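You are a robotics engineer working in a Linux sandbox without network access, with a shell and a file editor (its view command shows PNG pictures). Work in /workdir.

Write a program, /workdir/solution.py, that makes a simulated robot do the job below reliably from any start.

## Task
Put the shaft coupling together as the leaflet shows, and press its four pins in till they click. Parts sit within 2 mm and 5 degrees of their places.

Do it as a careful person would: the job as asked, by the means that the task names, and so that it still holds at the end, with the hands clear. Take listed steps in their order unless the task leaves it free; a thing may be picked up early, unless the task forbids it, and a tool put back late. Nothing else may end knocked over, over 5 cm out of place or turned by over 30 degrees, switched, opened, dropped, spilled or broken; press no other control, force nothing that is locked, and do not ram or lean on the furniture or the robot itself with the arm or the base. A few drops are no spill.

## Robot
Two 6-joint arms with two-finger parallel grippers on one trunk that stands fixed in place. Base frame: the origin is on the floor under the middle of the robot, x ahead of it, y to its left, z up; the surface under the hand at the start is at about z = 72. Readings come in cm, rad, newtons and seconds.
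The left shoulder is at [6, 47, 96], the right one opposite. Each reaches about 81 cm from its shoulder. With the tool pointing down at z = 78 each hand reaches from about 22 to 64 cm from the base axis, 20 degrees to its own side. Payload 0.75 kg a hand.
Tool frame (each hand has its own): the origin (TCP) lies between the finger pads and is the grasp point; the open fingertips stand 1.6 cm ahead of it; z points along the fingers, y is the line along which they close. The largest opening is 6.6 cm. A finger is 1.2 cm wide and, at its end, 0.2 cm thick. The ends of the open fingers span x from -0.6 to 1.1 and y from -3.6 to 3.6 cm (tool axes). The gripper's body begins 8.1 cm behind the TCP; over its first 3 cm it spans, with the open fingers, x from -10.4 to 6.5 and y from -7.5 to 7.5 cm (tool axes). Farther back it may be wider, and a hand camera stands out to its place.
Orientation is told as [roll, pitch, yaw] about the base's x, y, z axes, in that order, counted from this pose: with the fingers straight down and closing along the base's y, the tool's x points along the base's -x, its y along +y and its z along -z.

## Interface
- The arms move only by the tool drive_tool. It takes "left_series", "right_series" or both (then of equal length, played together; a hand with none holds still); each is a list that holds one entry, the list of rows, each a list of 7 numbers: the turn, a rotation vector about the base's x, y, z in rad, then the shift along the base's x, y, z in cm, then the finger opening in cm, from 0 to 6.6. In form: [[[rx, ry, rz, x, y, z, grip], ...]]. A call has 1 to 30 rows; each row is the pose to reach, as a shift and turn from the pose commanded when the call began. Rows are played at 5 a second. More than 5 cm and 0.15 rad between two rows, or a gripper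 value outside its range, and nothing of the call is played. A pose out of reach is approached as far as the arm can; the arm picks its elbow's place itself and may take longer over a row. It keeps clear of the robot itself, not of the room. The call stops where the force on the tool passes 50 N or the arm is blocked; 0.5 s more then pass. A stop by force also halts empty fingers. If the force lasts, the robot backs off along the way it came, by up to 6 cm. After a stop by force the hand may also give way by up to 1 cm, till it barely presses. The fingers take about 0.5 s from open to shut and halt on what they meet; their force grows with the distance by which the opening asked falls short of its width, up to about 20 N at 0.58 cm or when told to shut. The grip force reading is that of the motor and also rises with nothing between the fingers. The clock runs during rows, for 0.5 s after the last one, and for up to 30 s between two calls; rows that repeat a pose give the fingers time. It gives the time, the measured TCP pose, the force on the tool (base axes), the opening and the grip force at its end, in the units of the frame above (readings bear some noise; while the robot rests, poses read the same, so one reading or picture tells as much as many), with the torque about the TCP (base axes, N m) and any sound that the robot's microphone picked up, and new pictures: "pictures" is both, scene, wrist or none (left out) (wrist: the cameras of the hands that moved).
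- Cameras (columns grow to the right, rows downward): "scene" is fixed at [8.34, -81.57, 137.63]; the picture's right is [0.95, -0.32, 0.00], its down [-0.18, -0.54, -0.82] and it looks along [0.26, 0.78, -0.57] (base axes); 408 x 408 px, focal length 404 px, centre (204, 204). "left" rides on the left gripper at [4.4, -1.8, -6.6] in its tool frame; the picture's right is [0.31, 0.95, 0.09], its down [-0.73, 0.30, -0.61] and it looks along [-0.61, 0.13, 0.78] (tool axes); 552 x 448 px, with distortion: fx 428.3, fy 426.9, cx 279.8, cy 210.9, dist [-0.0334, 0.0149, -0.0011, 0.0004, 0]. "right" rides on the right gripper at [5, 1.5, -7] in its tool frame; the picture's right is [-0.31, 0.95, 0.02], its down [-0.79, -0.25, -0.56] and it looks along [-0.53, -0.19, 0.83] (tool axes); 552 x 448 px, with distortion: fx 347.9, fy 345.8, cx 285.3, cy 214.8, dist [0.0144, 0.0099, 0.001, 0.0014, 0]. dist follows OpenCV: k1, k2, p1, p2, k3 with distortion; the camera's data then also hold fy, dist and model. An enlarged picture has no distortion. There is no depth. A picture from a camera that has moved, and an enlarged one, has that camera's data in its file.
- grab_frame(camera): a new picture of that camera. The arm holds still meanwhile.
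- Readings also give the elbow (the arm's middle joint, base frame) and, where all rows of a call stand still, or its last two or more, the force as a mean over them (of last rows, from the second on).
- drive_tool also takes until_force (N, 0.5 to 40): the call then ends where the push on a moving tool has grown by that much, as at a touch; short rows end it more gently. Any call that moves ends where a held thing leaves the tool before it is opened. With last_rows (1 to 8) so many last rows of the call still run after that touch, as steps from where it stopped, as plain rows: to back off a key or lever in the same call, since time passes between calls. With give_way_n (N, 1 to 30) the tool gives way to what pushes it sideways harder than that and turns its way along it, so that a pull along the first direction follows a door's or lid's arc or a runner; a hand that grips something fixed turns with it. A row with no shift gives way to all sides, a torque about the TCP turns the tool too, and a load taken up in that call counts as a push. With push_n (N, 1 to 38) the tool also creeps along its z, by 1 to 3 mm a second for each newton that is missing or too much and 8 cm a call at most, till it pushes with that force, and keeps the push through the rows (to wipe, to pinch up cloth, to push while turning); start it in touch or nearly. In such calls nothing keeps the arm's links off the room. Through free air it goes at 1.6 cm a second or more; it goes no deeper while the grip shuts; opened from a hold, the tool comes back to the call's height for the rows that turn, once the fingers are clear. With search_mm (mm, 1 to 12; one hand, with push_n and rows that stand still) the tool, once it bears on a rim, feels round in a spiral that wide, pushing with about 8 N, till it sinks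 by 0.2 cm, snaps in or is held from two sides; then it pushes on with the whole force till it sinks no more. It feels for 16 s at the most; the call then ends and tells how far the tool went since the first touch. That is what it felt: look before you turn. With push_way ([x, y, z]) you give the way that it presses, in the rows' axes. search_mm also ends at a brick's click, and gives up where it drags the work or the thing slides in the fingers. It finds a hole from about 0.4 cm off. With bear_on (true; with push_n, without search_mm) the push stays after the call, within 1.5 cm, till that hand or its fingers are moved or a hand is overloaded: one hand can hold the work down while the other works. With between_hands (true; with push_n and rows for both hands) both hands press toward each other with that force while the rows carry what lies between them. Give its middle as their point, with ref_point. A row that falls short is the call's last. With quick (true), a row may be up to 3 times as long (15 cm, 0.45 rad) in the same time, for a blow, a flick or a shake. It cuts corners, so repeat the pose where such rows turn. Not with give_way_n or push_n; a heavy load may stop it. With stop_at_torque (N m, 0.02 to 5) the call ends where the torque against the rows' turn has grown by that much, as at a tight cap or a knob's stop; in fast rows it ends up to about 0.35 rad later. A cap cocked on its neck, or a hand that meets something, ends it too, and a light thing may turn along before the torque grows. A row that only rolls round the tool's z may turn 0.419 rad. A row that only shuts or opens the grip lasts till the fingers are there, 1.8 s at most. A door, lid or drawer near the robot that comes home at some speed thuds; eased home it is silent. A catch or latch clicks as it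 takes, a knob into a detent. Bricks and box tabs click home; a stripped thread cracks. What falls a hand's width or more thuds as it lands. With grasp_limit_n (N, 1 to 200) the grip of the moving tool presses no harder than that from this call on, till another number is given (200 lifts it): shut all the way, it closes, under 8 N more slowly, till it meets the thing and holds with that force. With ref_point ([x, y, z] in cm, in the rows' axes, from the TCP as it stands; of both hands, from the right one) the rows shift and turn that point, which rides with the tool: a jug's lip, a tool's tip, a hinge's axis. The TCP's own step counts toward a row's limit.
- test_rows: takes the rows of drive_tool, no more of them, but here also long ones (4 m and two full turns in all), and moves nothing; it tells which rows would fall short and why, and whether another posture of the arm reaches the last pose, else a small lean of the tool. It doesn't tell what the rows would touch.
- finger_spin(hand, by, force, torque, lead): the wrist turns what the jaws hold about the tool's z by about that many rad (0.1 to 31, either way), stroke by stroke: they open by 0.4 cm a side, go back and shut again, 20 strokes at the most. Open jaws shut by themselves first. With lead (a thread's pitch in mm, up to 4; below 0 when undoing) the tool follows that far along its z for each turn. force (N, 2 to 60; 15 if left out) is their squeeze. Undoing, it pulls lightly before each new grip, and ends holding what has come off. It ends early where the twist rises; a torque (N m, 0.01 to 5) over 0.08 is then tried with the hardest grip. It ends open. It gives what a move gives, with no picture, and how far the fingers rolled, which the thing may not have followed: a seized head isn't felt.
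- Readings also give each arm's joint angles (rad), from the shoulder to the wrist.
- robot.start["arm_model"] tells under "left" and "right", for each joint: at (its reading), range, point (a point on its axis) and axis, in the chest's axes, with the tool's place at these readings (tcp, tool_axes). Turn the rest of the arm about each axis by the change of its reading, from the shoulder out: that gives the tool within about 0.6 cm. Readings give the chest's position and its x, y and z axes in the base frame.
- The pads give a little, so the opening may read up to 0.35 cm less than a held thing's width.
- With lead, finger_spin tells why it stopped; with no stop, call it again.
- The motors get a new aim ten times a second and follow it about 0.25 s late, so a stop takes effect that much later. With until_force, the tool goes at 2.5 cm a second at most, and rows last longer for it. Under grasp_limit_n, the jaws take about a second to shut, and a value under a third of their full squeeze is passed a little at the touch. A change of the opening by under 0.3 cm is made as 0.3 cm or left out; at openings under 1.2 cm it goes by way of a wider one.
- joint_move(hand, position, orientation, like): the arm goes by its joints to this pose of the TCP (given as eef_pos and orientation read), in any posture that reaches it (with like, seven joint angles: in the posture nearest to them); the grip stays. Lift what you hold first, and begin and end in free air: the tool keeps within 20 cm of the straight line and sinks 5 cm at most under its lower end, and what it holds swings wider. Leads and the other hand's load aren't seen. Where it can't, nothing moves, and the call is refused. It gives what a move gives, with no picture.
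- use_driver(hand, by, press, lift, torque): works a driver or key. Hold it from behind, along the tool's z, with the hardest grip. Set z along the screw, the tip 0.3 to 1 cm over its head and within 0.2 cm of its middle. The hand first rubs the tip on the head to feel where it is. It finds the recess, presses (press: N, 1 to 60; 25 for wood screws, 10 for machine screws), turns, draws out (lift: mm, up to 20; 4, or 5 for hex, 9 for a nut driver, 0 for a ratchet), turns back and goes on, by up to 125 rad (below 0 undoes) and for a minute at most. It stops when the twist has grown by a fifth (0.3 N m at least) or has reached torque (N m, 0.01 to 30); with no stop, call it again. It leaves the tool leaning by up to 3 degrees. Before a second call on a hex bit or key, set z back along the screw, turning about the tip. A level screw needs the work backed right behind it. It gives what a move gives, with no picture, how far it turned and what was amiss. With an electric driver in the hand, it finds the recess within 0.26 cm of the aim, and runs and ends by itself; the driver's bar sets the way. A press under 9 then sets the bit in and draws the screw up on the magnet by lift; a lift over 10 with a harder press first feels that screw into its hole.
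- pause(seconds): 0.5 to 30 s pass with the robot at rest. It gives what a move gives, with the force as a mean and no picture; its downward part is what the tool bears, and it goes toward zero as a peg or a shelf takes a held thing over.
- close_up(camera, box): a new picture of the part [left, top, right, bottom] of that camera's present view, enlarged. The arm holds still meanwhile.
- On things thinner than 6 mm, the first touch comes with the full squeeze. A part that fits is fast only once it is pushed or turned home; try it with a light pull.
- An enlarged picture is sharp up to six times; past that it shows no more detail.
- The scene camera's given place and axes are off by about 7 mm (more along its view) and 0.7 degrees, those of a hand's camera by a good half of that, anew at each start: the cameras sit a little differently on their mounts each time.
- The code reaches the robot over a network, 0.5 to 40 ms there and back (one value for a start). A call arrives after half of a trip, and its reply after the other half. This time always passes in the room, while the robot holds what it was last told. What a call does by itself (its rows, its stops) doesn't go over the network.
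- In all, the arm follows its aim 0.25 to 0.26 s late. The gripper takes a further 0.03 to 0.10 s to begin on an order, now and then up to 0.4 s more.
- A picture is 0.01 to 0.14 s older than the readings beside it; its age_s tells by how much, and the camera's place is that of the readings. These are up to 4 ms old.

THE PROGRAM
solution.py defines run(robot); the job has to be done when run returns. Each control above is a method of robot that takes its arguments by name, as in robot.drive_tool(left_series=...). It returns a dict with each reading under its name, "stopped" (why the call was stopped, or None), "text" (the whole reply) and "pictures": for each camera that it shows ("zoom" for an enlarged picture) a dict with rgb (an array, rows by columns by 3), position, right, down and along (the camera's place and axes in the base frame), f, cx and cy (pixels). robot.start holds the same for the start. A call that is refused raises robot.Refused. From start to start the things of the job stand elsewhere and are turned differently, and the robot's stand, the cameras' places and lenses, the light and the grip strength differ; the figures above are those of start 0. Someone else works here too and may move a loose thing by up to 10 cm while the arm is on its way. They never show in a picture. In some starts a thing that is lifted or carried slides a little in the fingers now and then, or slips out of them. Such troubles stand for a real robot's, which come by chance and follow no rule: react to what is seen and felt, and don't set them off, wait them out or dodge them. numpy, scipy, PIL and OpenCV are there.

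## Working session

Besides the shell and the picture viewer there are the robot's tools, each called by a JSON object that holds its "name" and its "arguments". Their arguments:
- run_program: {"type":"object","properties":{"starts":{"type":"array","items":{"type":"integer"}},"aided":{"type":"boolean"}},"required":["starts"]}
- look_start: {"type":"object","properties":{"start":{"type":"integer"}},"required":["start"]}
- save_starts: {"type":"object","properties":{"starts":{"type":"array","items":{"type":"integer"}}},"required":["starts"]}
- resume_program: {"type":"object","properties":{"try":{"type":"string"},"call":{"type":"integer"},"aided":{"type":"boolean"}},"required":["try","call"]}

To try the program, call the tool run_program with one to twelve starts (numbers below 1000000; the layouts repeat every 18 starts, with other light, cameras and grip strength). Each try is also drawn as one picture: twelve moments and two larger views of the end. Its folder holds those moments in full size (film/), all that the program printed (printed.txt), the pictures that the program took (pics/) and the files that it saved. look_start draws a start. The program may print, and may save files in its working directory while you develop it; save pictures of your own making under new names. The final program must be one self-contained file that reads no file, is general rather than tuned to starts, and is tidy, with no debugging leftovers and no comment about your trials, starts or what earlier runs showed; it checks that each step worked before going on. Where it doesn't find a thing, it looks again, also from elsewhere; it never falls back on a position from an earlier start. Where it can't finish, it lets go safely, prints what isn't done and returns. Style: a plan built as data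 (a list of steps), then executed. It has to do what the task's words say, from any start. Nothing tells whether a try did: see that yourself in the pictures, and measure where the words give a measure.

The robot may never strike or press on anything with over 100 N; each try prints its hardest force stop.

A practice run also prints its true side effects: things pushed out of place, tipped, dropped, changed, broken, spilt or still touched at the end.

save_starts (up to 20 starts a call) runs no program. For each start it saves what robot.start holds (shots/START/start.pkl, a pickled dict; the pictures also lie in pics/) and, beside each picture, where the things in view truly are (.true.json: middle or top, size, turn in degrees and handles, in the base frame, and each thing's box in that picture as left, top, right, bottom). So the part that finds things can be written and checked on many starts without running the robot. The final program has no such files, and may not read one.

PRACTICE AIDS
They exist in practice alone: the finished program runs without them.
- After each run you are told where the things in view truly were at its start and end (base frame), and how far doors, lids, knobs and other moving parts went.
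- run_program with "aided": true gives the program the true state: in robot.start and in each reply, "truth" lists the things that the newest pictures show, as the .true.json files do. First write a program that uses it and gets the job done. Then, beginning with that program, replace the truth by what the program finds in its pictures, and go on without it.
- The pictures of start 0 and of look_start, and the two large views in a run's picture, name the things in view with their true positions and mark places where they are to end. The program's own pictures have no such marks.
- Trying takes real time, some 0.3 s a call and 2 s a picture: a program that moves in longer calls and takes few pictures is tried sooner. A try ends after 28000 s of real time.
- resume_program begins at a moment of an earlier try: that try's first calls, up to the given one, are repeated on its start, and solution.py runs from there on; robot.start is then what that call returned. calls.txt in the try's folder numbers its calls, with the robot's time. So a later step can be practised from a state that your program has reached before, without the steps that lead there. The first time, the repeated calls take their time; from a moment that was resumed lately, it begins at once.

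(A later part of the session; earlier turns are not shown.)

```bash
cd /workdir; cat $(ls -d runs/* | tail -1)/printed.txt | sed 's/  */ /g'
```

```text
calib [ 0.04 -0.67 -0.18] 0.9750969412065017
see coupling half 0.79 [31.53 -3.07 72.19] [-0. -0. -9.87] level [-4.04 -4.07 0. ] tip [28.84 -3.43 84.76]
 settle [0.21 0.51 0.43] [ 0.53 -0.04 0.26] step [ -0.21 4.79 -24.38 3.85 11.29 -4.68] lag [ -6.21 18.79 -16.38 5.85 9.29 -8.68]
 settle [0.19 0.54 0.38] [0.65 0.01 0.14] step [ -0.47 5.4 -23.47 6.07 8.46 -4.06] lag [ -6.47 19.4 -31.47 8.07 10.46 -8.06]
 settle [-0.03 -0.01 -0.29] [-0.15 0.18 0.13] step [-0.2 6.18 -0.53 1.75 -1.72 -3.82] lag [ -6.2 20.18 -32.01 9.82 8.74 -7.82]
 settle [-0.11 -0.39 -0.11] [-0.96 0.31 0.29] step [-0.39 0.56 2.24 -4.87 14.31 -3.49] lag [ -6.39 20.74 -29.24 4.96 12.31 -7.49]
 settle [-0.12 -0.11 -0.04] [-0.15 0.3 0.12] step [-0.33 -1.04 3.36 3.47 2.66 -4.27] lag [ -6.33 19.15 -28.11 0.17 18.83 -8.27]
 settle [0.03 0.18 0.01] [ 0.55 -0.11 0.04] step [ 0.01 -0.98 1.64 3.94 -9.78 -2.48] lag [ -5.99 19.2 -29.83 7.81 13.73 -6.48]
 settle [ 0.04 -0.08 0. ] [-0.1 -0.1 0.27] step [-0.44 -1.2 1.87 -2.59 -0.07 -3.94] lag [ -6.44 18.98 -29.6 5.1 10.7 -7.94]
 settle [-0.03 -0.01 0.09] [0.02 0.07 0.14] step [-0.2 -2.04 0.32 1.26 1.99 -3.03] lag [ -6.2 18.14 -31.15 0.19 17.92 -7.03]
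 settle [0. 0.06 0.07] [0.25 0.01 0.14] step [-0.47 -1.79 0.76 2.77 -2.57 -4.13] lag [ -6.47 18.39 -30.71 7.4 14.6 -8.13]
 settle [-0.01 -0.01 -0.04] [ 0.25 -0.11 0.15] step [-0.12 -3.01 6.93 1.14 -8.6 -3.66] lag [ -6.12 17.18 -24.54 7.33 2.14 -7.66]
True
see coupling half 0.81 [31.7 -2.99 72.38] [ 0. 0. -10.33] level [-3.95 -3.88 0. ] tip [28.66 -3.19 82.87]
 settle [-0.12 0.04 -0.62] [ 0.16 -0.3 0.15] step [ 3.86 5.38 13.23 -2.28 -24.08 0.5 ] lag [ -6.12 17.18 -24.54 7.33 2.14 -7.66]
 settle [0.38 0.68 0.56] [ 1.11 -0.27 -0.25] step [ -2.41 2.68 -25.15 6.12 3.74 1.19] lag [ 3.59 23.42 -17.15 6.32 5.89 -6.96]
 settle [ 0.18 0.01 -0.05] [ 0.19 -0.27 -0.25] step [-2.06 0.41 1.16 -2.3 -6.71 3.28] lag [ 3.94 21.15 -30.85 5.04 7.89 -4.87]
 settle [ 0.09 -0.06 0.01] [ 0.16 -0.01 0.13] step [-2.64 -2.08 3.65 1.67 -3.87 -5.84] lag [ 3.36 18.67 -28.35 1.25 3.69 2.3 ]
 settle [-0.07 -0.13 -0. ] [ 0.06 0.38 -0.01] step [-2.91 -2.75 5.5 7.18 0.21 -6.33] lag [ 3.09 17.99 -26.5 1.34 7.77 1.81]
 settle [-0.11 -0.03 0.04] [0.22 0.5 0.1 ] step [-2.52 -2.09 3.04 10.85 0.65 -9.38] lag [ 3.48 18.66 -28.97 4.27 15.11 -1.24]
 settle [-0.06 0.03 -0. ] [0.45 0.27 0.11] step [-2.11 -2.88 5.98 9.51 -7.03 -8.78] lag [ 3.89 17.86 -26.03 9.1 11.18 -0.64]
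 settle [-0.07 0.01 -0.03] [0.51 0.27 0.11] step [-2.33 -3.64 8.51 10.19 -9.63 -9.47] lag [ 3.67 17.11 -23.49 13.41 8.57 -1.33]
 settle [ 0.09 -0.3 0.06] [-0.37 0.01 0.42] step [-3.31 -3.69 4.25 -3.64 5.31 -8.88] lag [ 2.69 17.06 -12.9 9.77 9. -12.88]
 settle [0.04 0.06 0.22] [ 0.19 -0.04 -0.27] step [-0.47 -3.28 -1.99 1.09 2.08 4.18] lag [ -6.47 17.46 -19.14 5.36 13.25 -8.7 ]
False
see coupling half 0.8 [31.73 -3.01 72.37] [ 0. 0. -10.46] level [-3.96 -3.8 0.01] tip [28.65 -3.12 82.01]
 settle [0.08 0.19 0.08] [-0.12 -0.02 -0.5 ] step [ 1.15 6.05 -14.07 -2.13 9.48 11.69] lag [ -4.33 16.1 -17.6 3.43 11.01 -1.55]
 settle [-0.01 0.2 0.16] [0.18 0.02 0.12] step [ 1.33 1.37 -8.19 1.88 4.25 -1.08] lag [ -4.15 24.79 -39.04 7.24 17.51 1.21]
 settle [-0.07 -0.05 -0.15] [-0.06 -0.08 0.25] step [ 1.53 -0.12 5.78 -1.71 -5.67 -2.49] lag [ -3.95 23.3 -33.27 8.06 11.83 -0.19]
 settle [-0.07 -0.05 -0.15] [ 0.06 -0.2 0.25] step [ 1.83 -1.83 8.9 -2.34 -9.86 -2.17] lag [ -3.65 21.59 -30.15 9.19 11.53 0.13]
 settle [0.1 0.22 0.38] [ 0.22 -0.3 0.37] step [ 1.64 -2.27 -10.01 -3.48 5.98 -2.11] lag [ -3.84 21.15 -22.91 3.76 16.99 0.19]
 settle [-0.01 0.1 0.1 ] [ 0.22 -0.19 0.42] step [ 1.66 -2.09 0.22 -0.96 -3.22 -5.12] lag [ -3.82 21.33 -33.05 2.8 13.77 -2.82]
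 settle [ 0. -0.04 0.07] [ 0.07 -0.33 0.03] step [ 1.44 -4.77 5.99 -4.64 -5.47 2.9 ] lag [ -4.04 18.65 -27.27 8.96 5.46 -10.01]
 settle [-0.02 -0.08 0.06] [-0.04 -0.22 -0.03] step [ 1.1 -4.36 5.63 -3.97 -2.82 3.38] lag [ -4.38 19.05 -27.64 2.21 17.84 -9.53]
 settle [-0.02 -0.08 0.07] [-0.04 -0.22 -0.03] step [ 1.1 -4.52 5.54 -3.98 -2.58 3.41] lag [ -4.38 18.9 -27.72 0.73 21.75 -9.5 ]
 settle [-0.03 0.18 0.06] [ 0.72 -0.34 -0.25] step [ 1.81 -5.69 8.56 2.04 -16.89 5.03] lag [ -3.67 17.73 -24.71 5.29 11.11 -7.89]
False
see coupling half 0.79 [31.67 -3. 72.38] [ 0. 0. -10.41] level [-3.95 -3.87 0. ] tip [28.88 -2.79 82.29]
 settle [-0.28 -0.3 -0.2 ] [-0.76 0.28 0.28] step [ 3.13 0.2 6.9 -2.83 6.5 -1.03] lag [ 6.72 -12.57 -10.87 5.99 11.83 0.18]
 settle [-0.12 -0. -0.3 ] [-0.13 0.1 0.24] step [ 1.95 4.83 2.45 0.86 -4.6 -3.3 ] lag [ 5.54 -7.94 -15.32 6.15 6.52 -2.08]
 settle [ 0.01 -0.12 -0.46] [-0.63 -0.02 0.13] step [ 0.99 10.14 -1.69 -6.47 0.76 1.1 ] lag [ 4.59 -2.63 -19.45 6.94 14.78 -12.05]
 settle [0.14 0.15 0.24] [ 0.2 -0.28 -0.37] step [ 0.07 -1.57 -6.48 -3.14 2.38 8.78] lag [ 3.66 23.22 -24.25 3. 17.15 -4.37]
 settle [-0.02 -0.08 0.36] [-0.23 0.15 0.12] step [-0.64 -5.28 -4.33 -0.39 14.47 -1.62] lag [ 2.96 19.52 -22.1 3.52 8.03 -2.59]
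 settle [ 0.06 0.12 -0.28] [-0.08 0.17 0.35] step [-0.75 10.17 -7.81 2.28 0.39 -8.15] lag [ 2.84 -2.6 -25.58 6.19 17.55 -9.13]
 settle [0.08 0.08 0.13] [ 0.13 -0.04 -0.15] step [-1.01 -0.37 -4.32 0.47 2.47 1.88] lag [ 2.58 22.85 -37.37 7.42 19.63 -10.17]
 settle [-0.08 -0.18 0.08] [-0.21 0.24 -0.29] step [-1.17 -3.82 4.13 1.98 5.06 2.86] lag [ 2.43 19.39 -28.92 3.34 5.47 -9.19]
 settle [ 0.02 -0.04 0.14] [ 0.32 -0.05 -0.38] step [-1.48 -6.42 6.39 2.49 -5.05 3.97] lag [ 2.11 16.8 -26.65 2.53 16.6 5.04]
 settle [-0.11 -0.21 -0.15] [-0.24 0.39 0.16] step [-1.94 -0.18 6.32 4.59 1.09 -7.55] lag [ 1.65 -2.78 -26.73 12.01 6.56 -6.47]
False
see coupling half 0.77 [31.71 -3.15 72.38] [ 0. 0. -10.53] level [-3.82 -3.84 0. ] tip [27.28 -3.71 82.4 ]
 settle [ 0.9 0.61 -0.39] [0.15 0.24 0.11] step [-12.5 35.63 -49.5 5.12 14.79 -15.64] lag [ 1.16 -0.73 -29.67 4.82 19.73 -7.66]
 settle [ 0.26 -0.04 0.02] [ 0.05 -0.46 0.04] step [-2.25 -0.88 0.24 -7.21 -4.07 0.48] lag [ -8.72 21.97 -37.13 4.8 15.65 -9.69]
 settle [-0.11 -0.26 -0.04] [-0.29 0.22 -0.17] step [-1.11 -3.9 8.7 0.93 1.56 1.05] lag [ -7.59 18.94 -28.67 -0.08 7.48 -9.12]
 settle [-0.02 0.02 0.21] [ 0.24 -0.08 -0.27] step [ 0.15 -5.73 2.9 1.06 -1.42 4.58] lag [ -6.33 17.12 -14.87 5.87 14.23 -5.59]
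 settle [-0.03 -0.04 0.2 ] [-0.05 0.04 -0.28] step [ 0.12 -3.85 -0.32 -0.13 5.2 5.38] lag [ -6.35 -6.63 -18.08 5.74 12.68 -4.79]
 settle [-0.03 -0.03 0.17] [-0.05 0.04 -0.28] step [ 0.22 -3.1 -0.55 -0.11 4.69 5.42] lag [ -6.25 -5.88 -18.32 5.77 15.88 -4.75]
 settle [0.04 0.08 0.11] [-0.06 0.16 -0.17] step [-0.67 2.59 -8.62 1.76 8.37 2. ] lag [ -7.14 -0.19 -26.38 8.22 21.34 -8.17]
 settle [-0.04 -0.02 -0.27] [ 0.17 -0.07 -0.15] step [ 0.29 1.05 8.41 1.16 -12.63 1.56] lag [ -6.19 -1.73 -28.72 9.39 8.71 -8.61]
 settle [ 0.06 -0.08 -0.1 ] [-0.24 -0.18 -0.03] step [ 0.26 1.5 0.8 -5.33 -0.44 3.14] lag [ -6.21 -1.28 -14.07 4.06 8.27 -7.03]
 settle [0.03 0.15 0.05] [ 0.12 -0.18 -0.15] step [ 1.82 1.39 -4.32 -2.07 -0.67 5.63] lag [ -4.65 -1.39 -19.18 -1.62 14.31 -4.54]
False
see coupling half 0.79 [31.73 -3.08 72.37] [ 0. 0. -10.56] level [-3.93 -3.84 0. ] tip [28.26 -3.13 81.88]
 settle [ 0.16 -0.02 0.27] [-0.3 0.11 -0.05] step [ -2.61 1.11 -12.16 -1.97 16.65 0.3 ] lag [ -3.96 -0.78 -23.51 6.22 15.92 -4.73]
 settle [0.26 0.16 0.17] [ 0.34 -0.19 -0.15] step [-3.19 0.97 -8.21 0.11 0.77 -0. ] lag [ -4.55 -0.92 -36.94 -1.52 16.69 -5.02]
 settle [-0.15 -0.12 -0.18] [-0.06 0.43 -0.3 ] step [-1.23 0.35 6.56 7.07 -1.89 0.12] lag [ -9.94 -1.54 -30.38 5.45 14.8 -4.9 ]
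 settle [-0.08 -0.01 -0.27] [ 0.16 0.05 -0.05] step [ 0.44 1.5 7.69 2.99 -11.06 -0.97] lag [ -8.28 -0.4 -29.25 5.44 14.29 -6. ]
 settle [0.02 0.16 0.02] [ 0.26 -0.28 0.15] step [ 2.25 -0.03 -0.93 -2.06 -5.74 0.74] lag [ -6.47 -1.92 -15. 3.37 8.55 -4.28]
 settle [0. 0.14 0.02] [ 0.15 -0.17 0.14] step [ 1.91 0.97 -2.73 -1.4 -2.15 0.31] lag [ -6.81 -0.93 -16.8 7.89 5.36 -4.71]
 settle [-0.07 0.01 -0.01] [-0.39 -0.32 0.44] step [ 5.03 1.22 -2.71 -9.68 3.77 2.13] lag [ -3.69 -0.67 -16.78 3.4 5.73 -2.89]
 settle [-0.08 0.26 0.14] [0.33 0.05 0.01] step [ 2.55 0.87 -6.33 3.99 0.88 0.98] lag [ 8.09 -1.02 -20.4 2.47 15.19 -4.04]
 settle [ 0.02 -0.12 0.11] [-0.59 0.11 -0.05] step [-0. 1.68 -7.48 -4.8 15.41 3.77] lag [ 5.53 -0.21 -21.55 5.77 11.92 -12.93]
 settle [0.15 0.07 0.11] [-0.04 -0.33 -0.48] step [ 0.33 0.55 -5.65 -6.15 2.55 12.11] lag [ 5.87 -1.34 -36.03 -3.68 17.73 -4.59]
False
see coupling half 0.79 [31.69 -3.04 72.37] [ 0. 0. -10.38] level [-3.98 -3.93 0. ] tip [28.58 -2.93 82.23]
 settle [ 0.15 -0.03 0.05] [0.31 0.04 0.13] step [-4.3 -2.3 2.54 3.95 -4.11 -8.36] lag [ 2.88 19.67 -33.49 9.71 13.62 -1.93]
 settle [-0.18 0.07 0.03] [ 0.09 -0.08 0.02] step [ 4. -2.75 3.82 -0.48 -3.56 3.66] lag [ -5.94 19.22 -32.22 5.29 10.69 -9.28]
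 settle [-0.1 -0.36 0.04] [-0.56 0.51 -0.53] step [-3. -3.51 5.08 2.7 11.75 4.99] lag [ 5.09 18.47 -30.96 8.46 22.44 -7.94]
 settle [0.01 0.02 0.05] [ 0.24 -0.23 -0.42] step [ 0.65 -4.13 5.61 -1.23 -7.18 8.44] lag [ -5.29 17.84 -30.42 4.06 15.26 -4.49]
True
see coupling half 0.8 [31.6 -2.98 72.36] [ 0. 0. -10.28] level [-3.95 -3.93 0. ] tip [28.93 -2.05 82.01]
 settle [-0.2 -1.12 0.23] [ 0.2 -0.23 -0.42] step [ -7.03 -41.23 66.86 -0.04 -29.93 -2.02] lag [ -5.29 17.84 -30.42 4.06 15.26 -4.49]
 settle [0.09 0.19 0.02] [ 0.23 -0.08 0.02] step [ 0.11 3.58 -6.98 0.9 -0.75 -0.43] lag [ -5.18 -3.05 -21.98 4.99 14.51 -2.9 ]
 settle [0.05 0.16 0.08] [0.06 0.03 0.02] step [ 0.24 3.58 -9.26 0.84 5.11 0.07] lag [ -5.06 -3.05 -24.26 5.68 10.64 -2.39]
 settle [-0.04 -0. -0.25] [-0.07 0.16 0.12] step [-0.12 4.79 0.82 2.22 -3.14 -3.82] lag [ -5.41 -1.83 -35.22 7.9 14.59 -6.29]
 settle [-0.04 -0. -0.25] [-0.07 0.16 0.12] step [-0.12 4.79 0.82 2.22 -3.14 -3.82] lag [ -5.41 -1.83 -35.22 9.56 15.78 -6.29]
 settle [-0.1 -0.11 -0.35] [-0.35 0.27 0.11] step [ 0.23 5.94 2.28 1.22 -0.48 -3.11] lag [ -5.07 -0.69 -33.75 10.24 19.63 -5.57]
 settle [-0.08 -0.23 -0.26] [-0.59 0.17 0.24] step [ 0.23 3.42 3.18 -3.14 3.63 -3.05] lag [ -5.06 25.4 -32.85 7.1 23.73 -5.52]
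 settle [-0.09 0.03 -0.11] [ 0.29 0.14 -0.1 ] step [-0.2 -0.94 6.34 5.75 -8.36 -1.54] lag [ -5.49 21.03 -29.69 5.86 18.62 -4. ]
 settle [-0. 0.12 -0.06] [ 0.46 -0.08 -0.03] step [ 0.09 -0.86 4.28 3.68 -10.99 -1.37] lag [ -5.2 21.11 -31.75 9.73 17.2 -3.84]
 settle [-0.03 -0.06 -0.08] [ 0.23 -0.19 0.03] step [ 0.4 -4.3 10.63 -0.46 -11.53 -0.57] lag [ -4.9 17.67 -25.4 9.13 5.49 -3.03]
False
see coupling half 0.8 [31.71 -2.99 72.36] [ 0. 0. -10.37] level [-4.01 -3.84 0.01] tip [28.79 -3.05 82.08]
 settle [-0.12 -0. 0. ] [-0.17 -0.05 0.13] step [ 3.15 -0.62 0.89 -2.75 1.55 2.12] lag [ -4.87 17.88 -20.86 7.58 12.29 -3.1 ]
 settle [0.04 0.13 0.09] [ 0.17 -0.22 0.14] step [ 1.39 -0.42 -2.7 -2.1 -1.6 0.17] lag [ 6.48 18.09 -24.45 3.76 15.6 -5.05]
 settle [ 0.07 -0. 0.1 ] [-0.17 -0.28 0.15] step [ 1.19 -0.57 -3.15 -6.75 3.55 2.16] lag [ 6.28 17.93 -24.9 6.27 11.51 -3.05]
 settle [ 0.08 -0. 0.1 ] [-0.17 -0.28 0.15] step [ 1.01 -0.42 -3.43 -6.75 3.69 2. ] lag [ 6.1 18.09 -25.18 0.44 10. -3.22]
 settle [-0.02 -0.05 0.1 ] [-0.28 0.06 0.01] step [ 0.52 -0.01 -3.99 -2.29 8.6 1.83] lag [ 5.61 18.5 -25.74 1.14 12.99 -3.39]
 settle [-0.03 -0.02 0.11] [-0.1 0.27 -0.18] step [-1.08 -0.18 -3.68 3.34 7.95 0.81] lag [ 4.01 18.32 -25.43 6.78 17.2 -4.41]
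 settle [-0.03 -0.02 0.11] [-0.1 0.27 -0.18] step [-1.08 -0.18 -3.68 3.34 7.95 0.81] lag [ 4.01 18.32 -25.43 7.14 18.83 -4.41]
 settle [0.06 0.14 0.14] [ 0.3 -0.07 -0.15] step [-0.28 -0.96 -3.31 1.85 -0.83 1.93] lag [ 4.81 17.54 -25.06 6.51 11.67 -3.28]
 settle [0.08 0.05 0.15] [ 0.01 -0.18 -0.03] step [ 0.25 -0.93 -4.1 -3.13 3.19 2.76] lag [ 5.34 17.58 -25.85 2.97 8.8 -2.46]
 settle [-0.02 -0.03 0.15] [-0.16 0.16 -0.11] step [-0.46 -1.01 -3.81 0.77 8.71 1.6 ] lag [ 4.63 17.49 -25.56 2.98 10.31 -3.62]
False
see coupling half 0.8 [31.71 -3.02 72.36] [ 0. 0. -10.44] level [-3.93 -3.81 0.01] tip [28.69 -3.01 81.93]
 settle [-0.16 -0.19 -0.01] [-0.09 0.21 0.23] step [-0.16 -5.24 9.84 2.94 -1.28 -5.94] lag [ 6.31 -8.29 -11.03 5.92 9.03 0.49]
 settle [-0.14 -0.17 -0.02] [-0.09 0.21 0.23] step [-0.33 -4.25 8.43 2.92 -0.85 -6.05] lag [ 6.15 -7.3 -12.44 5.9 9.46 0.37]
 settle [0.15 0.17 0.11] [ 0.45 -0.27 -0.14] step [-0.94 -0.92 -2.46 -0.04 -5.77 1.89] lag [ 5.54 -3.96 -14.89 5.87 3.69 -7.39]
 settle [-0.02 -0.11 0.1 ] [-0.29 0.18 -0.29] step [-0.9 -0.99 -2.2 -0.18 9.11 4.52] lag [ 5.58 -4.04 -14.63 0.64 7.99 -4.75]
 settle [0.02 0.07 0.2 ] [0.19 0.22 0.28] step [-1.84 -1.52 -4.53 5.39 5.28 -8.85] lag [ 4.64 -4.57 -16.97 3.94 15.25 -0.4 ]
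 settle [-0.04 -0.06 0.21] [-0.22 0.46 0.49] step [ -2.26 -0.6 -6.76 5.23 15.02 -12.78] lag [ 4.21 -3.64 -19.2 6.83 14.29 -4.33]
 settle [-0.03 -0.04 0.22] [-0.2 0.56 0.2 ] step [-2.9 0.43 -8.53 7. 16.41 -9.12] lag [ 3.58 -2.62 -20.96 8.61 19.8 -12.13]
 settle [ 0.09 0.02 -0.13] [ 0.23 0.01 -0.28] step [-2.34 1.52 2.24 2.79 -6.89 0.8 ] lag [ 4.14 -1.53 -32.98 9.62 12.91 -11.33]
 settle [-0.05 -0.19 -0.22] [-0.17 0.18 -0.29] step [-1.65 0.2 7.78 1.71 -3.62 1.84] lag [ 4.83 -2.85 -27.44 -0.64 13.4 6.83]
 settle [ 0.08 -0.03 -0.07] [ 0.13 -0.06 0.42] step [-1.76 -0.09 2.74 0.46 -4.93 -9.48] lag [ 4.72 -3.14 -12.15 10.08 8.47 -4.48]
False
see coupling half 0.78 [31.74 -3.12 72.36] [ 0. 0. -10.52] level [-3.84 -3.79 0. ] tip [27.61 -3.69 82.31]
 settle [0.29 0.05 0.31] [-0.14 -0.42 -0.36] step [ -1.24 -0.36 -11.48 -8.9 9.64 10.36] lag [ -6.43 25.03 -44.45 1.17 23.93 -0.97]
 settle [0.25 0.08 0.31] [ 0.22 -0.37 0.26] step [-1.8 -3.17 -5.86 -4.02 2.27 -3.7 ] lag [ -6.99 22.23 -38.83 0.4 16.56 3.13]
 settle [-0.08 -0.12 0.32] [-0.3 0.43 0.27] step [-1.43 -3.99 -4.44 3.17 17.1 -6.78] lag [ -6.61 21.41 -37.41 -0.57 18.01 0.05]
 settle [-0.09 -0. 0.32] [0.15 0.44 0.38] step [ -1.78 -5.23 -1.69 8.46 9.23 -11.75] lag [ -6.97 20.16 -34.67 4.72 16.97 -4.92]
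 settle [ 0.14 -0.01 -0.06] [ 0.13 -0.22 -0.09] step [-1.46 0.18 1.69 -2.04 -5.81 0.87] lag [ -6.64 -7.12 -31.29 8.04 11.15 -10.46]
 settle [-0.03 -0.06 -0.21] [-0.03 0.27 -0.41] step [-1.78 3.18 1.94 4.34 -1.84 2.92] lag [ -6.97 -4.13 -31.03 -0.25 11.85 -8.41]
 settle [-0.01 0.2 -0.21] [0.46 0.02 0.12] step [ 0.39 4.13 0.35 5.65 -10.82 -4.74] lag [ -4.8 -3.18 -32.63 0.37 10.69 3.23]
 settle [-0.06 0.04 -0.23] [0.08 0.05 0.64] step [ 0.82 3.17 2.61 2.01 -6.41 -11.74] lag [ -4.36 -4.14 -30.37 10.87 7.82 -3.77]
 settle [-0.05 -0.07 -0.25] [-0.24 0.15 0.29] step [ 0.23 4.45 0.75 -0.12 -0.27 -5.19] lag [ -4.96 -2.85 -32.23 12.6 13.97 -16.74]
 settle [-0.05 -0.07 -0.26] [-0.24 0.15 0.29] step [ 0.23 4.61 0.82 -0.11 -0.5 -5.22] lag [ -4.96 -2.7 -32.16 12.61 15.76 -16.77]
see coupling half 0.81 [31.75 -2.78 72.37] [ 0. 0. -10.3] level [-4.18 -3.59 0.02] tip [31.5 -2.91 81.14]
 settle [0.23 0.42 0.36] [ 0.09 0.05 -0.58] step [ -0.16 7.51 -28.45 0.52 19.98 11.64] lag [ -4.32 32.91 -41.53 0.89 27.79 -5.11]
 settle [0.04 0.18 0.11] [ 0.3 -0.03 -0.12] step [ 0.36 0.31 -4.61 2.66 -0.29 1.41] lag [ -3.8 25.7 -43.44 3.03 17.88 4.64]
 settle [ 0.01 -0.35 0.11] [-0.95 0.02 0.51] step [ -0.26 -1.79 -1.78 -11.29 17.19 -2.87] lag [ -4.41 23.6 -40.61 2.78 17.57 0.36]
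 settle [-0.18 -0.06 0.13] [-0.24 0.51 0.19] step [ 0.2 -1.16 -2.6 5.31 12.27 -5.5 ] lag [ -3.96 24.23 -41.44 5.17 25.6 -2.26]
 settle [-0.02 0.05 0.15] [0.04 0.11 0.33] step [ 0.01 -1.23 -3.26 2.03 5.08 -6.41] lag [ -4.14 24.16 -42.1 8.13 25.36 -3.17]
 settle [ 0.06 -0.04 0.15] [-0.09 -0.16 -0.28] step [-0.03 -2.98 -0.22 -4.02 2.87 7.24] lag [ -4.19 22.42 -39.05 4.59 13.93 -10.3 ]
 settle [-0.09 -0.14 0.13] [-0.41 0.21 0.09] step [ 0.33 -2.3 -0.78 -1.55 10.95 -0.2 ] lag [ -3.83 23.09 -39.61 1.32 22.01 4.07]
 settle [0.12 0.12 0.11] [ 0.39 -0.3 0.25] step [-0.43 -2.36 0.44 -0.44 -6.56 -4.3 ] lag [ -4.58 23.04 -38.39 2.43 15.61 -0.03]
 settle [-0.13 -0.21 0.1 ] [-0.36 0.17 0.33] step [ 0.32 -4.89 5.43 -1.44 6.33 -4.67] lag [ -3.84 20.51 -33.4 -1.22 18.94 -0.4 ]
 settle [-0.13 0.01 0.14] [0.17 0.15 0.1 ] step [ 0.61 -5.06 4.75 4.48 -0.55 -3.42] lag [ -3.55 20.33 -34.08 3.82 23.49 0.86]
 125.2 tip [31.86 -2.7 78. ] F [2.6, 5.6, 0.5] w 1.75 20.0 lag [ -4.2 -2.51 -35.13 7.26 19.81 -1.55] None []
see coupling half 0.83 [31.82 -2.7 72.36] [ -0.11 -0.19 -10.67] level [-4.18 -3.59 0.02] tip [31.86 -2.7 78. ]
 126.5 tip [31.66 -3. 78.04] F [0.2, 2.0, -10.4] w 1.75 20.2 lag [ -3.53 -14.92 -45.45 1.97 19.65 4.19] None []
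[{'name': 'coupling half', 'centre': [31.8, -3.2, 75.8], 'size': [10.2, 10.2, 7.6], 'yaw': -50.0, 'tilt': 0, 'foot_top_z': [72.0, 79.7]}]
 127.6 tip [31.52 -3.27 78.08] F [-1.0, -1.3, -14.4] w 1.75 20.4 lag [ -3.43 -25.38 -49.81 3.12 19.99 1.73] None []
[{'name': 'coupling half', 'centre': [31.7, -3.5, 75.9], 'size': [10.2, 10.2, 7.6], 'yaw': -50.0, 'tilt': 1, 'foot_top_z': [71.9, 79.8]}]
 128.8 tip [31.38 -3.53 78.11] F [-1.0, -3.1, -18.0] w 1.75 20.1 lag [ -3.43 -36.36 -54.03 4.22 20.44 2.34] None []
[{'name': 'coupling half', 'centre': [31.5, -3.8, 75.9], 'size': [10.2, 10.2, 7.6], 'yaw': -51.0, 'tilt': 2, 'foot_top_z': [71.9, 80.0]}]
 129.9 tip [31.31 -3.65 78.34] F [0.1, -0.5, -20.1] w 1.75 20.7 lag [ -2.65 -46.13 -52.79 3.13 17.46 4.23] None []
[{'name': 'coupling half', 'centre': [31.5, -3.9, 76.1], 'size': [10.2, 10.2, 7.6], 'yaw': -51.0, 'tilt': 3, 'foot_top_z': [72.0, 80.3]}]
 131.0 tip [31.27 -3.7 78.54] F [1.2, 0.9, -21.3] w 1.75 20.2 lag [ -3.74 -56.62 -51.05 5.54 17.33 0.86] None []
[{'name': 'coupling half', 'centre': [31.4, -4.0, 76.3], 'size': [10.2, 10.2, 7.6], 'yaw': -51.0, 'tilt': 3, 'foot_top_z': [72.2, 80.5]}]
 132.1 tip [31.11 -3.91 78.58] F [2.6, 3.0, -23.9] w 1.75 19.6 lag [ -3.59 -65.95 -57.98 3.59 20.98 0.3 ] None []
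[{'name': 'coupling half', 'centre': [31.3, -4.3, 76.4], 'size': [10.2, 10.2, 7.6], 'yaw': -51.0, 'tilt': 4, 'foot_top_z': [72.1, 80.6]}]
 133.3 tip [31.1 -4. 78.84] F [3.4, 5.3, -24.0] w 1.75 20.2 lag [ -2.54 -74.37 -58.53 3.07 21.21 2.41] None []
[{'name': 'coupling half', 'centre': [31.3, -4.3, 76.6], 'size': [10.2, 10.2, 7.6], 'yaw': -51.0, 'tilt': 4, 'foot_top_z': [72.3, 81.0]}]
 134.4 tip [31.06 -4. 79.13] F [3.5, 6.2, -26.0] w 1.75 20.1 lag [ -3.59 -83.02 -56.97 4.31 20.88 1.57] None []
[{'name': 'coupling half', 'centre': [31.3, -4.4, 76.9], 'size': [10.2, 10.2, 7.6], 'yaw': -51.0, 'tilt': 5, 'foot_top_z': [72.6, 81.3]}]
see coupling half 0.81 [30.8 -4.41 73.51] [ -4.47 1.81 -11.3 ] level [-4.18 -3.59 0.02] tip [31.06 -4. 79.13]
 136.7 tip [38.46 -2.94 82.49] F [-7.0, -7.8, -17.0] w 1.75 20.1 lag [ -4.44 -7.34 -69.22 3.59 24.83 -5.4 ] None []
 139.6 tip [38.87 -2.44 78. ] F [-0.9, -0.3, 2.4] w 1.77 20.1 lag [ -4.12 17.11 -45.22 3.37 12.5 -3.7 ] None []
```

```bash
cd /workdir; ls; wc -l src/*; cat src/a_geometry.py src/b_shapes.py
```

```text
base.py
exp.py
exp_common.py
fit0.py
mont.py
o.txt
obs.pkl
pics
runs
shots
show.py
solution.py
src
start0
t1.py
t2.py
t3.py
t4.py
t5.py
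t6.py
t7.py
v
  127 src/a_geometry.py
  108 src/b_shapes.py
  118 src/c_vision.py
   45 src/d_chain.py
  113 src/e_arm.py
  511 total
from dataclasses import dataclass, field

import cv2
import numpy as np
from scipy import ndimage
from scipy.spatial.transform import Rotation

# ---------------------------------------------------------------- geometry

UP = np.array([0.0, 0.0, 1.0])
FINGERS_DOWN = np.diag([-1.0, 1.0, -1.0])
QUARTER = np.pi / 2
norm = np.linalg.norm


def vec(*values):
    return np.array(values, float)


def unit(v):
    return v / np.maximum(norm(v, axis=-1, keepdims=True), 1e-12)


def turn(rotvec):
    return Rotation.from_rotvec(rotvec).as_matrix()


def rotvec_of(matrix):
    return Rotation.from_matrix(matrix).as_rotvec()


def swing(a, b):
    """The shortest rotation vector that takes direction a to direction b."""
    axis = np.cross(a, b)
    return unit(axis) * np.arctan2(norm(axis), a @ b)


def wrap(angle, period=2 * np.pi):
    return (angle + period / 2) % period - period / 2


def bearing(v):
    return np.arctan2(v[1], v[0])


def heading(angle):
    return np.stack([np.cos(angle), np.sin(angle), np.zeros_like(angle)], axis=-1)


@dataclass
class Pose:
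    """A rigid transform; `a @ b` chains two of them, `a(points)` applies one."""
    p: np.ndarray
    R: np.ndarray = field(default_factory=lambda: np.eye(3))

    def __call__(self, points):
        return np.asarray(points) @ self.R.T + self.p

    def __matmul__(self, other):
        return Pose(self(other.p), self.R @ other.R)

    @property
    def inverse(self):
        return Pose(-self.p @ self.R, self.R.T)

    @property
    def axis(self):
        return self.R[:, 2]

    def moved(self, shift, rotvec=(0, 0, 0)):
        return Pose(self.p + shift, turn(rotvec) @ self.R)


class View:
    """A picture without distortion, and the pose of the camera that took it."""

    def __init__(self, picture, frame=None):
        axes = np.column_stack([picture["right"], picture["down"], picture["along"]])
        self.pose = Pose(np.array(picture["position"], float), Rotation.from_matrix(axes).as_matrix())
        if frame is not None:
            self.pose = frame @ self.pose
        self.focal = vec(picture["f"], picture.get("fy", picture["f"]))
        self.centre = vec(picture["cx"], picture["cy"]) - 0.5
        self.rgb = np.ascontiguousarray(picture["rgb"], np.uint8)
        if picture.get("dist") is not None:
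            lens = np.diag([*self.focal, 1.0])
            lens[:2, 2] = self.centre
            maps = cv2.initUndistortRectifyMap(lens, np.array(picture["dist"], float), None, lens,
                                               self.rgb.shape[1::-1], cv2.CV_32FC1)
            self.rgb = cv2.remap(self.rgb, *maps, cv2.INTER_CUBIC, borderMode=cv2.BORDER_REPLICATE)
        self.size = vec(*self.rgb.shape[1::-1])
        self.tone = cv2.GaussianBlur(np.log(self.rgb.astype(np.float32) + 40), (0, 0), 0.8)

    def depth(self, points):
        return self.pose.inverse(points)[..., 2]

    def project(self, points):
        local = self.pose.inverse(points)
        return local[..., :2] / np.maximum(local[..., 2:], 0.05) * self.focal + self.centre

    def ray(self, pixels):
        flat = (np.asarray(pixels) - self.centre) / self.focal
        return unit(np.concatenate([flat, np.ones_like(flat[..., :1])], axis=-1) @ self.pose.R.T)

    def at_height(self, pixels, z):
        ray = self.ray(pixels)
        return self.pose.p + ray * (z - self.pose.p[2]) / np.minimum(ray[..., 2:], -1e-3)

    def shows(self, pixels, margin=3):
        return np.all((pixels >= margin) & (pixels <= self.size - 1 - margin), axis=-1)

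    def scale(self, point):
        """Pixels per cm at a point."""
        return self.focal[0] / max(self.depth(point), 0.05)

    def cover(self, *point_sets):
        """The mask of what the convex hulls of these point sets cover."""
        mask = np.zeros(self.rgb.shape[:2], np.uint8)
        for points in point_sets:
            pixels = np.clip(self.project(points), -2e4, 2e4)
            cv2.fillConvexPoly(mask, cv2.convexHull(np.round(pixels).astype(np.int32)), 1)
        return mask > 0


def sample(image, pixels):
    """Bilinear samples of an image at a two-dimensional array of pixel positions."""
    return cv2.remap(image, pixels.astype(np.float32), None, cv2.INTER_LINEAR, borderMode=cv2.BORDER_REPLICATE)


# ---------------------------------------------------------------- shapes (cm)

HOLE_CIRCLE = 3.5
HALF_FACE = 4.6
HUB_FACE = 1.2
PIN_SHANK = 2.8
TIP = vec(0.25, 0.0, 1.6)  # midway between the fingertips, in the tool frame


def hole_offset(index):
    return HOLE_CIRCLE * heading(index * QUARTER)


class Shape:
    """A turned part on its foot, as (height, radius) profiles of its outside, its bore and its four holes."""

    def __init__(self, name, outside, bore=(), holes=()):
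        self.name = name
        self.outside, self.bore, self.holes = (np.array(x, float).reshape(-1, 2) for x in (outside, bore, holes))
        self.height = self.outside[-1, 0]
        self.radius = self.outside[:, 1].max()
        self.grip_width = 2 * self.outside[-2, 1]
        self.middle = UP * 0.6 * self.height
        self.extent = np.hypot(self.radius, 0.35 * self.height)

    def contains(self, points, skin=0.012):
        z, r = points[..., 2], np.hypot(points[..., 0], points[..., 1])
        below, above = (np.interp(z + dz, *self.outside.T, left=0, right=0) for dz in (-skin, skin))
        inside = r < np.minimum(below, above) - skin
        if len(self.bore):
            inside &= r > np.interp(z, *self.bore.T, left=-1) + skin
        if len(self.holes):
            x, y = np.abs(points[..., 0]), np.abs(points[..., 1])
            off_hole = np.hypot(np.maximum(x, y) - HOLE_CIRCLE, np.minimum(x, y))
            inside &= off_hole > np.interp(z, *self.holes.T, left=-1) + skin
        return inside

    def edges(self, eye, spacing, with_holes=True):
        """Points and tangents of the edges seen from `eye`, in the part's own frame."""
        rings = [(UP * z, r) for z, r in [*self.outside, *self.bore]]
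        if with_holes:
            rings += [(hole_offset(k) + UP * z, r) for k in range(4) for z, r in self.holes[1:]]
        points, tangents = [], []
        for centre, r in rings:
            angles = np.linspace(0, 2 * np.pi, int(np.clip(2 * np.pi * r / spacing, 16, 100)), endpoint=False)
            points.append(centre + r * heading(angles))
            tangents.append(heading(angles + QUARTER))
        for (z0, r), (z1, r1) in zip(self.outside, self.outside[1:]):
            if r == r1 and norm(eye[:2]) > 1.1 * r:
                heights = np.linspace(z0, z1, max(4, int(0.5 * (z1 - z0) / spacing)))[1:-1, None]
                for side in (1, -1):
                    points.append(r * heading(bearing(eye) + side * np.arccos(r / norm(eye[:2]))) + heights * UP)
                    tangents.append(np.ones_like(heights) * UP)
        points, tangents = np.vstack(points), np.vstack(tangents)
        steps = np.r_[0.06:0.6:0.06, 0.6:2 * self.extent:0.2][:, None]
        seen = ~self.contains(points[:, None] + unit(eye - points)[:, None] * steps).any(axis=1)
        return points[seen], tangents[seen]

    def hulls(self, pose, margin=0.08):
        """Convex point sets that together enclose the part."""
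        ring = heading(np.linspace(0, 2 * np.pi, 32))
        return [pose(np.vstack([(r + margin) * ring + UP * z for z in (z0 - 2 * margin, z1 + 2 * margin)]))
                for (z0, r), (z1, r1) in zip(self.outside, self.outside[1:]) if r == r1]


HALF = Shape("coupling half",
             outside=[(0, 3.4), (2.4, 3.4), (2.4, 5.07), (HALF_FACE, 5.07), (HALF_FACE, 0.9), (7.4, 0.9), (7.6, 0.7)],
             holes=[(2.8, 1.03), (4.5, 1.03), (HALF_FACE, 1.13)])
HUB = Shape("hub",
            outside=[(0, 5.08), (1.1, 5.08), (HUB_FACE, 4.99), (HUB_FACE, 1.9), (3.9, 1.9), (4.0, 1.8)],
            bore=[(0, 0.93), (3.9, 0.93), (4.0, 1.03)],
            holes=[(0, 0.53), (1.08, 0.53), (HUB_FACE, 0.65)])
BUSH = Shape("bush",
             outside=[(0, 0.88), (0.12, 1.0), (1.68, 1.0), (1.8, 0.88)],
             bore=[(0, 0.65), (0.12, 0.53), (1.68, 0.53), (1.8, 0.65)])
PIN = Shape("pin", outside=[(0, 0.38), (0.12, 0.5), (PIN_SHANK, 0.5), (PIN_SHANK, 0.8), (3.88, 0.8), (4.0, 0.68)])


class Fingers:
    """The two wedge-shaped fingers at an opening, in the tool frame."""
    middle = TIP
    holes = ()

    def __init__(self, opening):
        self.opening = opening

    def corners(self, side, back):
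        """Inner near, inner far, outer near and outer far corner, `back` cm behind the tip."""
        near, far = 0.75 + 0.197 * back, -0.24 - 0.357 * back
        inner, outer = self.opening / 2 + 0.1 * back, self.opening / 2 + 0.153 + 0.45 * back
        return np.array([(x, side * y, TIP[2] - back) for y in (inner, outer) for x in (near, far)])

    def edges(self, eye, spacing, with_holes=True):
        """The outline of the tips for a camera that looks between them."""
        points, tangents = [], []
        for side in (1, -1):
            tip, root = self.corners(side, 0.0), self.corners(side, 2.2)
            for a, b, count in ((root[1], tip[1], 20), (tip[1], tip[0], 16), (tip[0], tip[2], 2), (tip[2], root[2], 20)):
                points.append(np.linspace(a, b, count + 2)[1:-1])
                tangents.append(np.tile(side * unit(b - a), (count, 1)))
        return np.vstack(points), np.vstack(tangents)

    def hulls(self, pose, margin=0.08):
        grow = margin * np.array([(1, -1, 1), (-1, -1, 1), (1, 1, 1), (-1, 1, 1)])
        return [pose(np.vstack([self.corners(side, back) + grow * (1, side, 1) for back in (0.0, 6.0)]))
                for side in (1, -1)]
```

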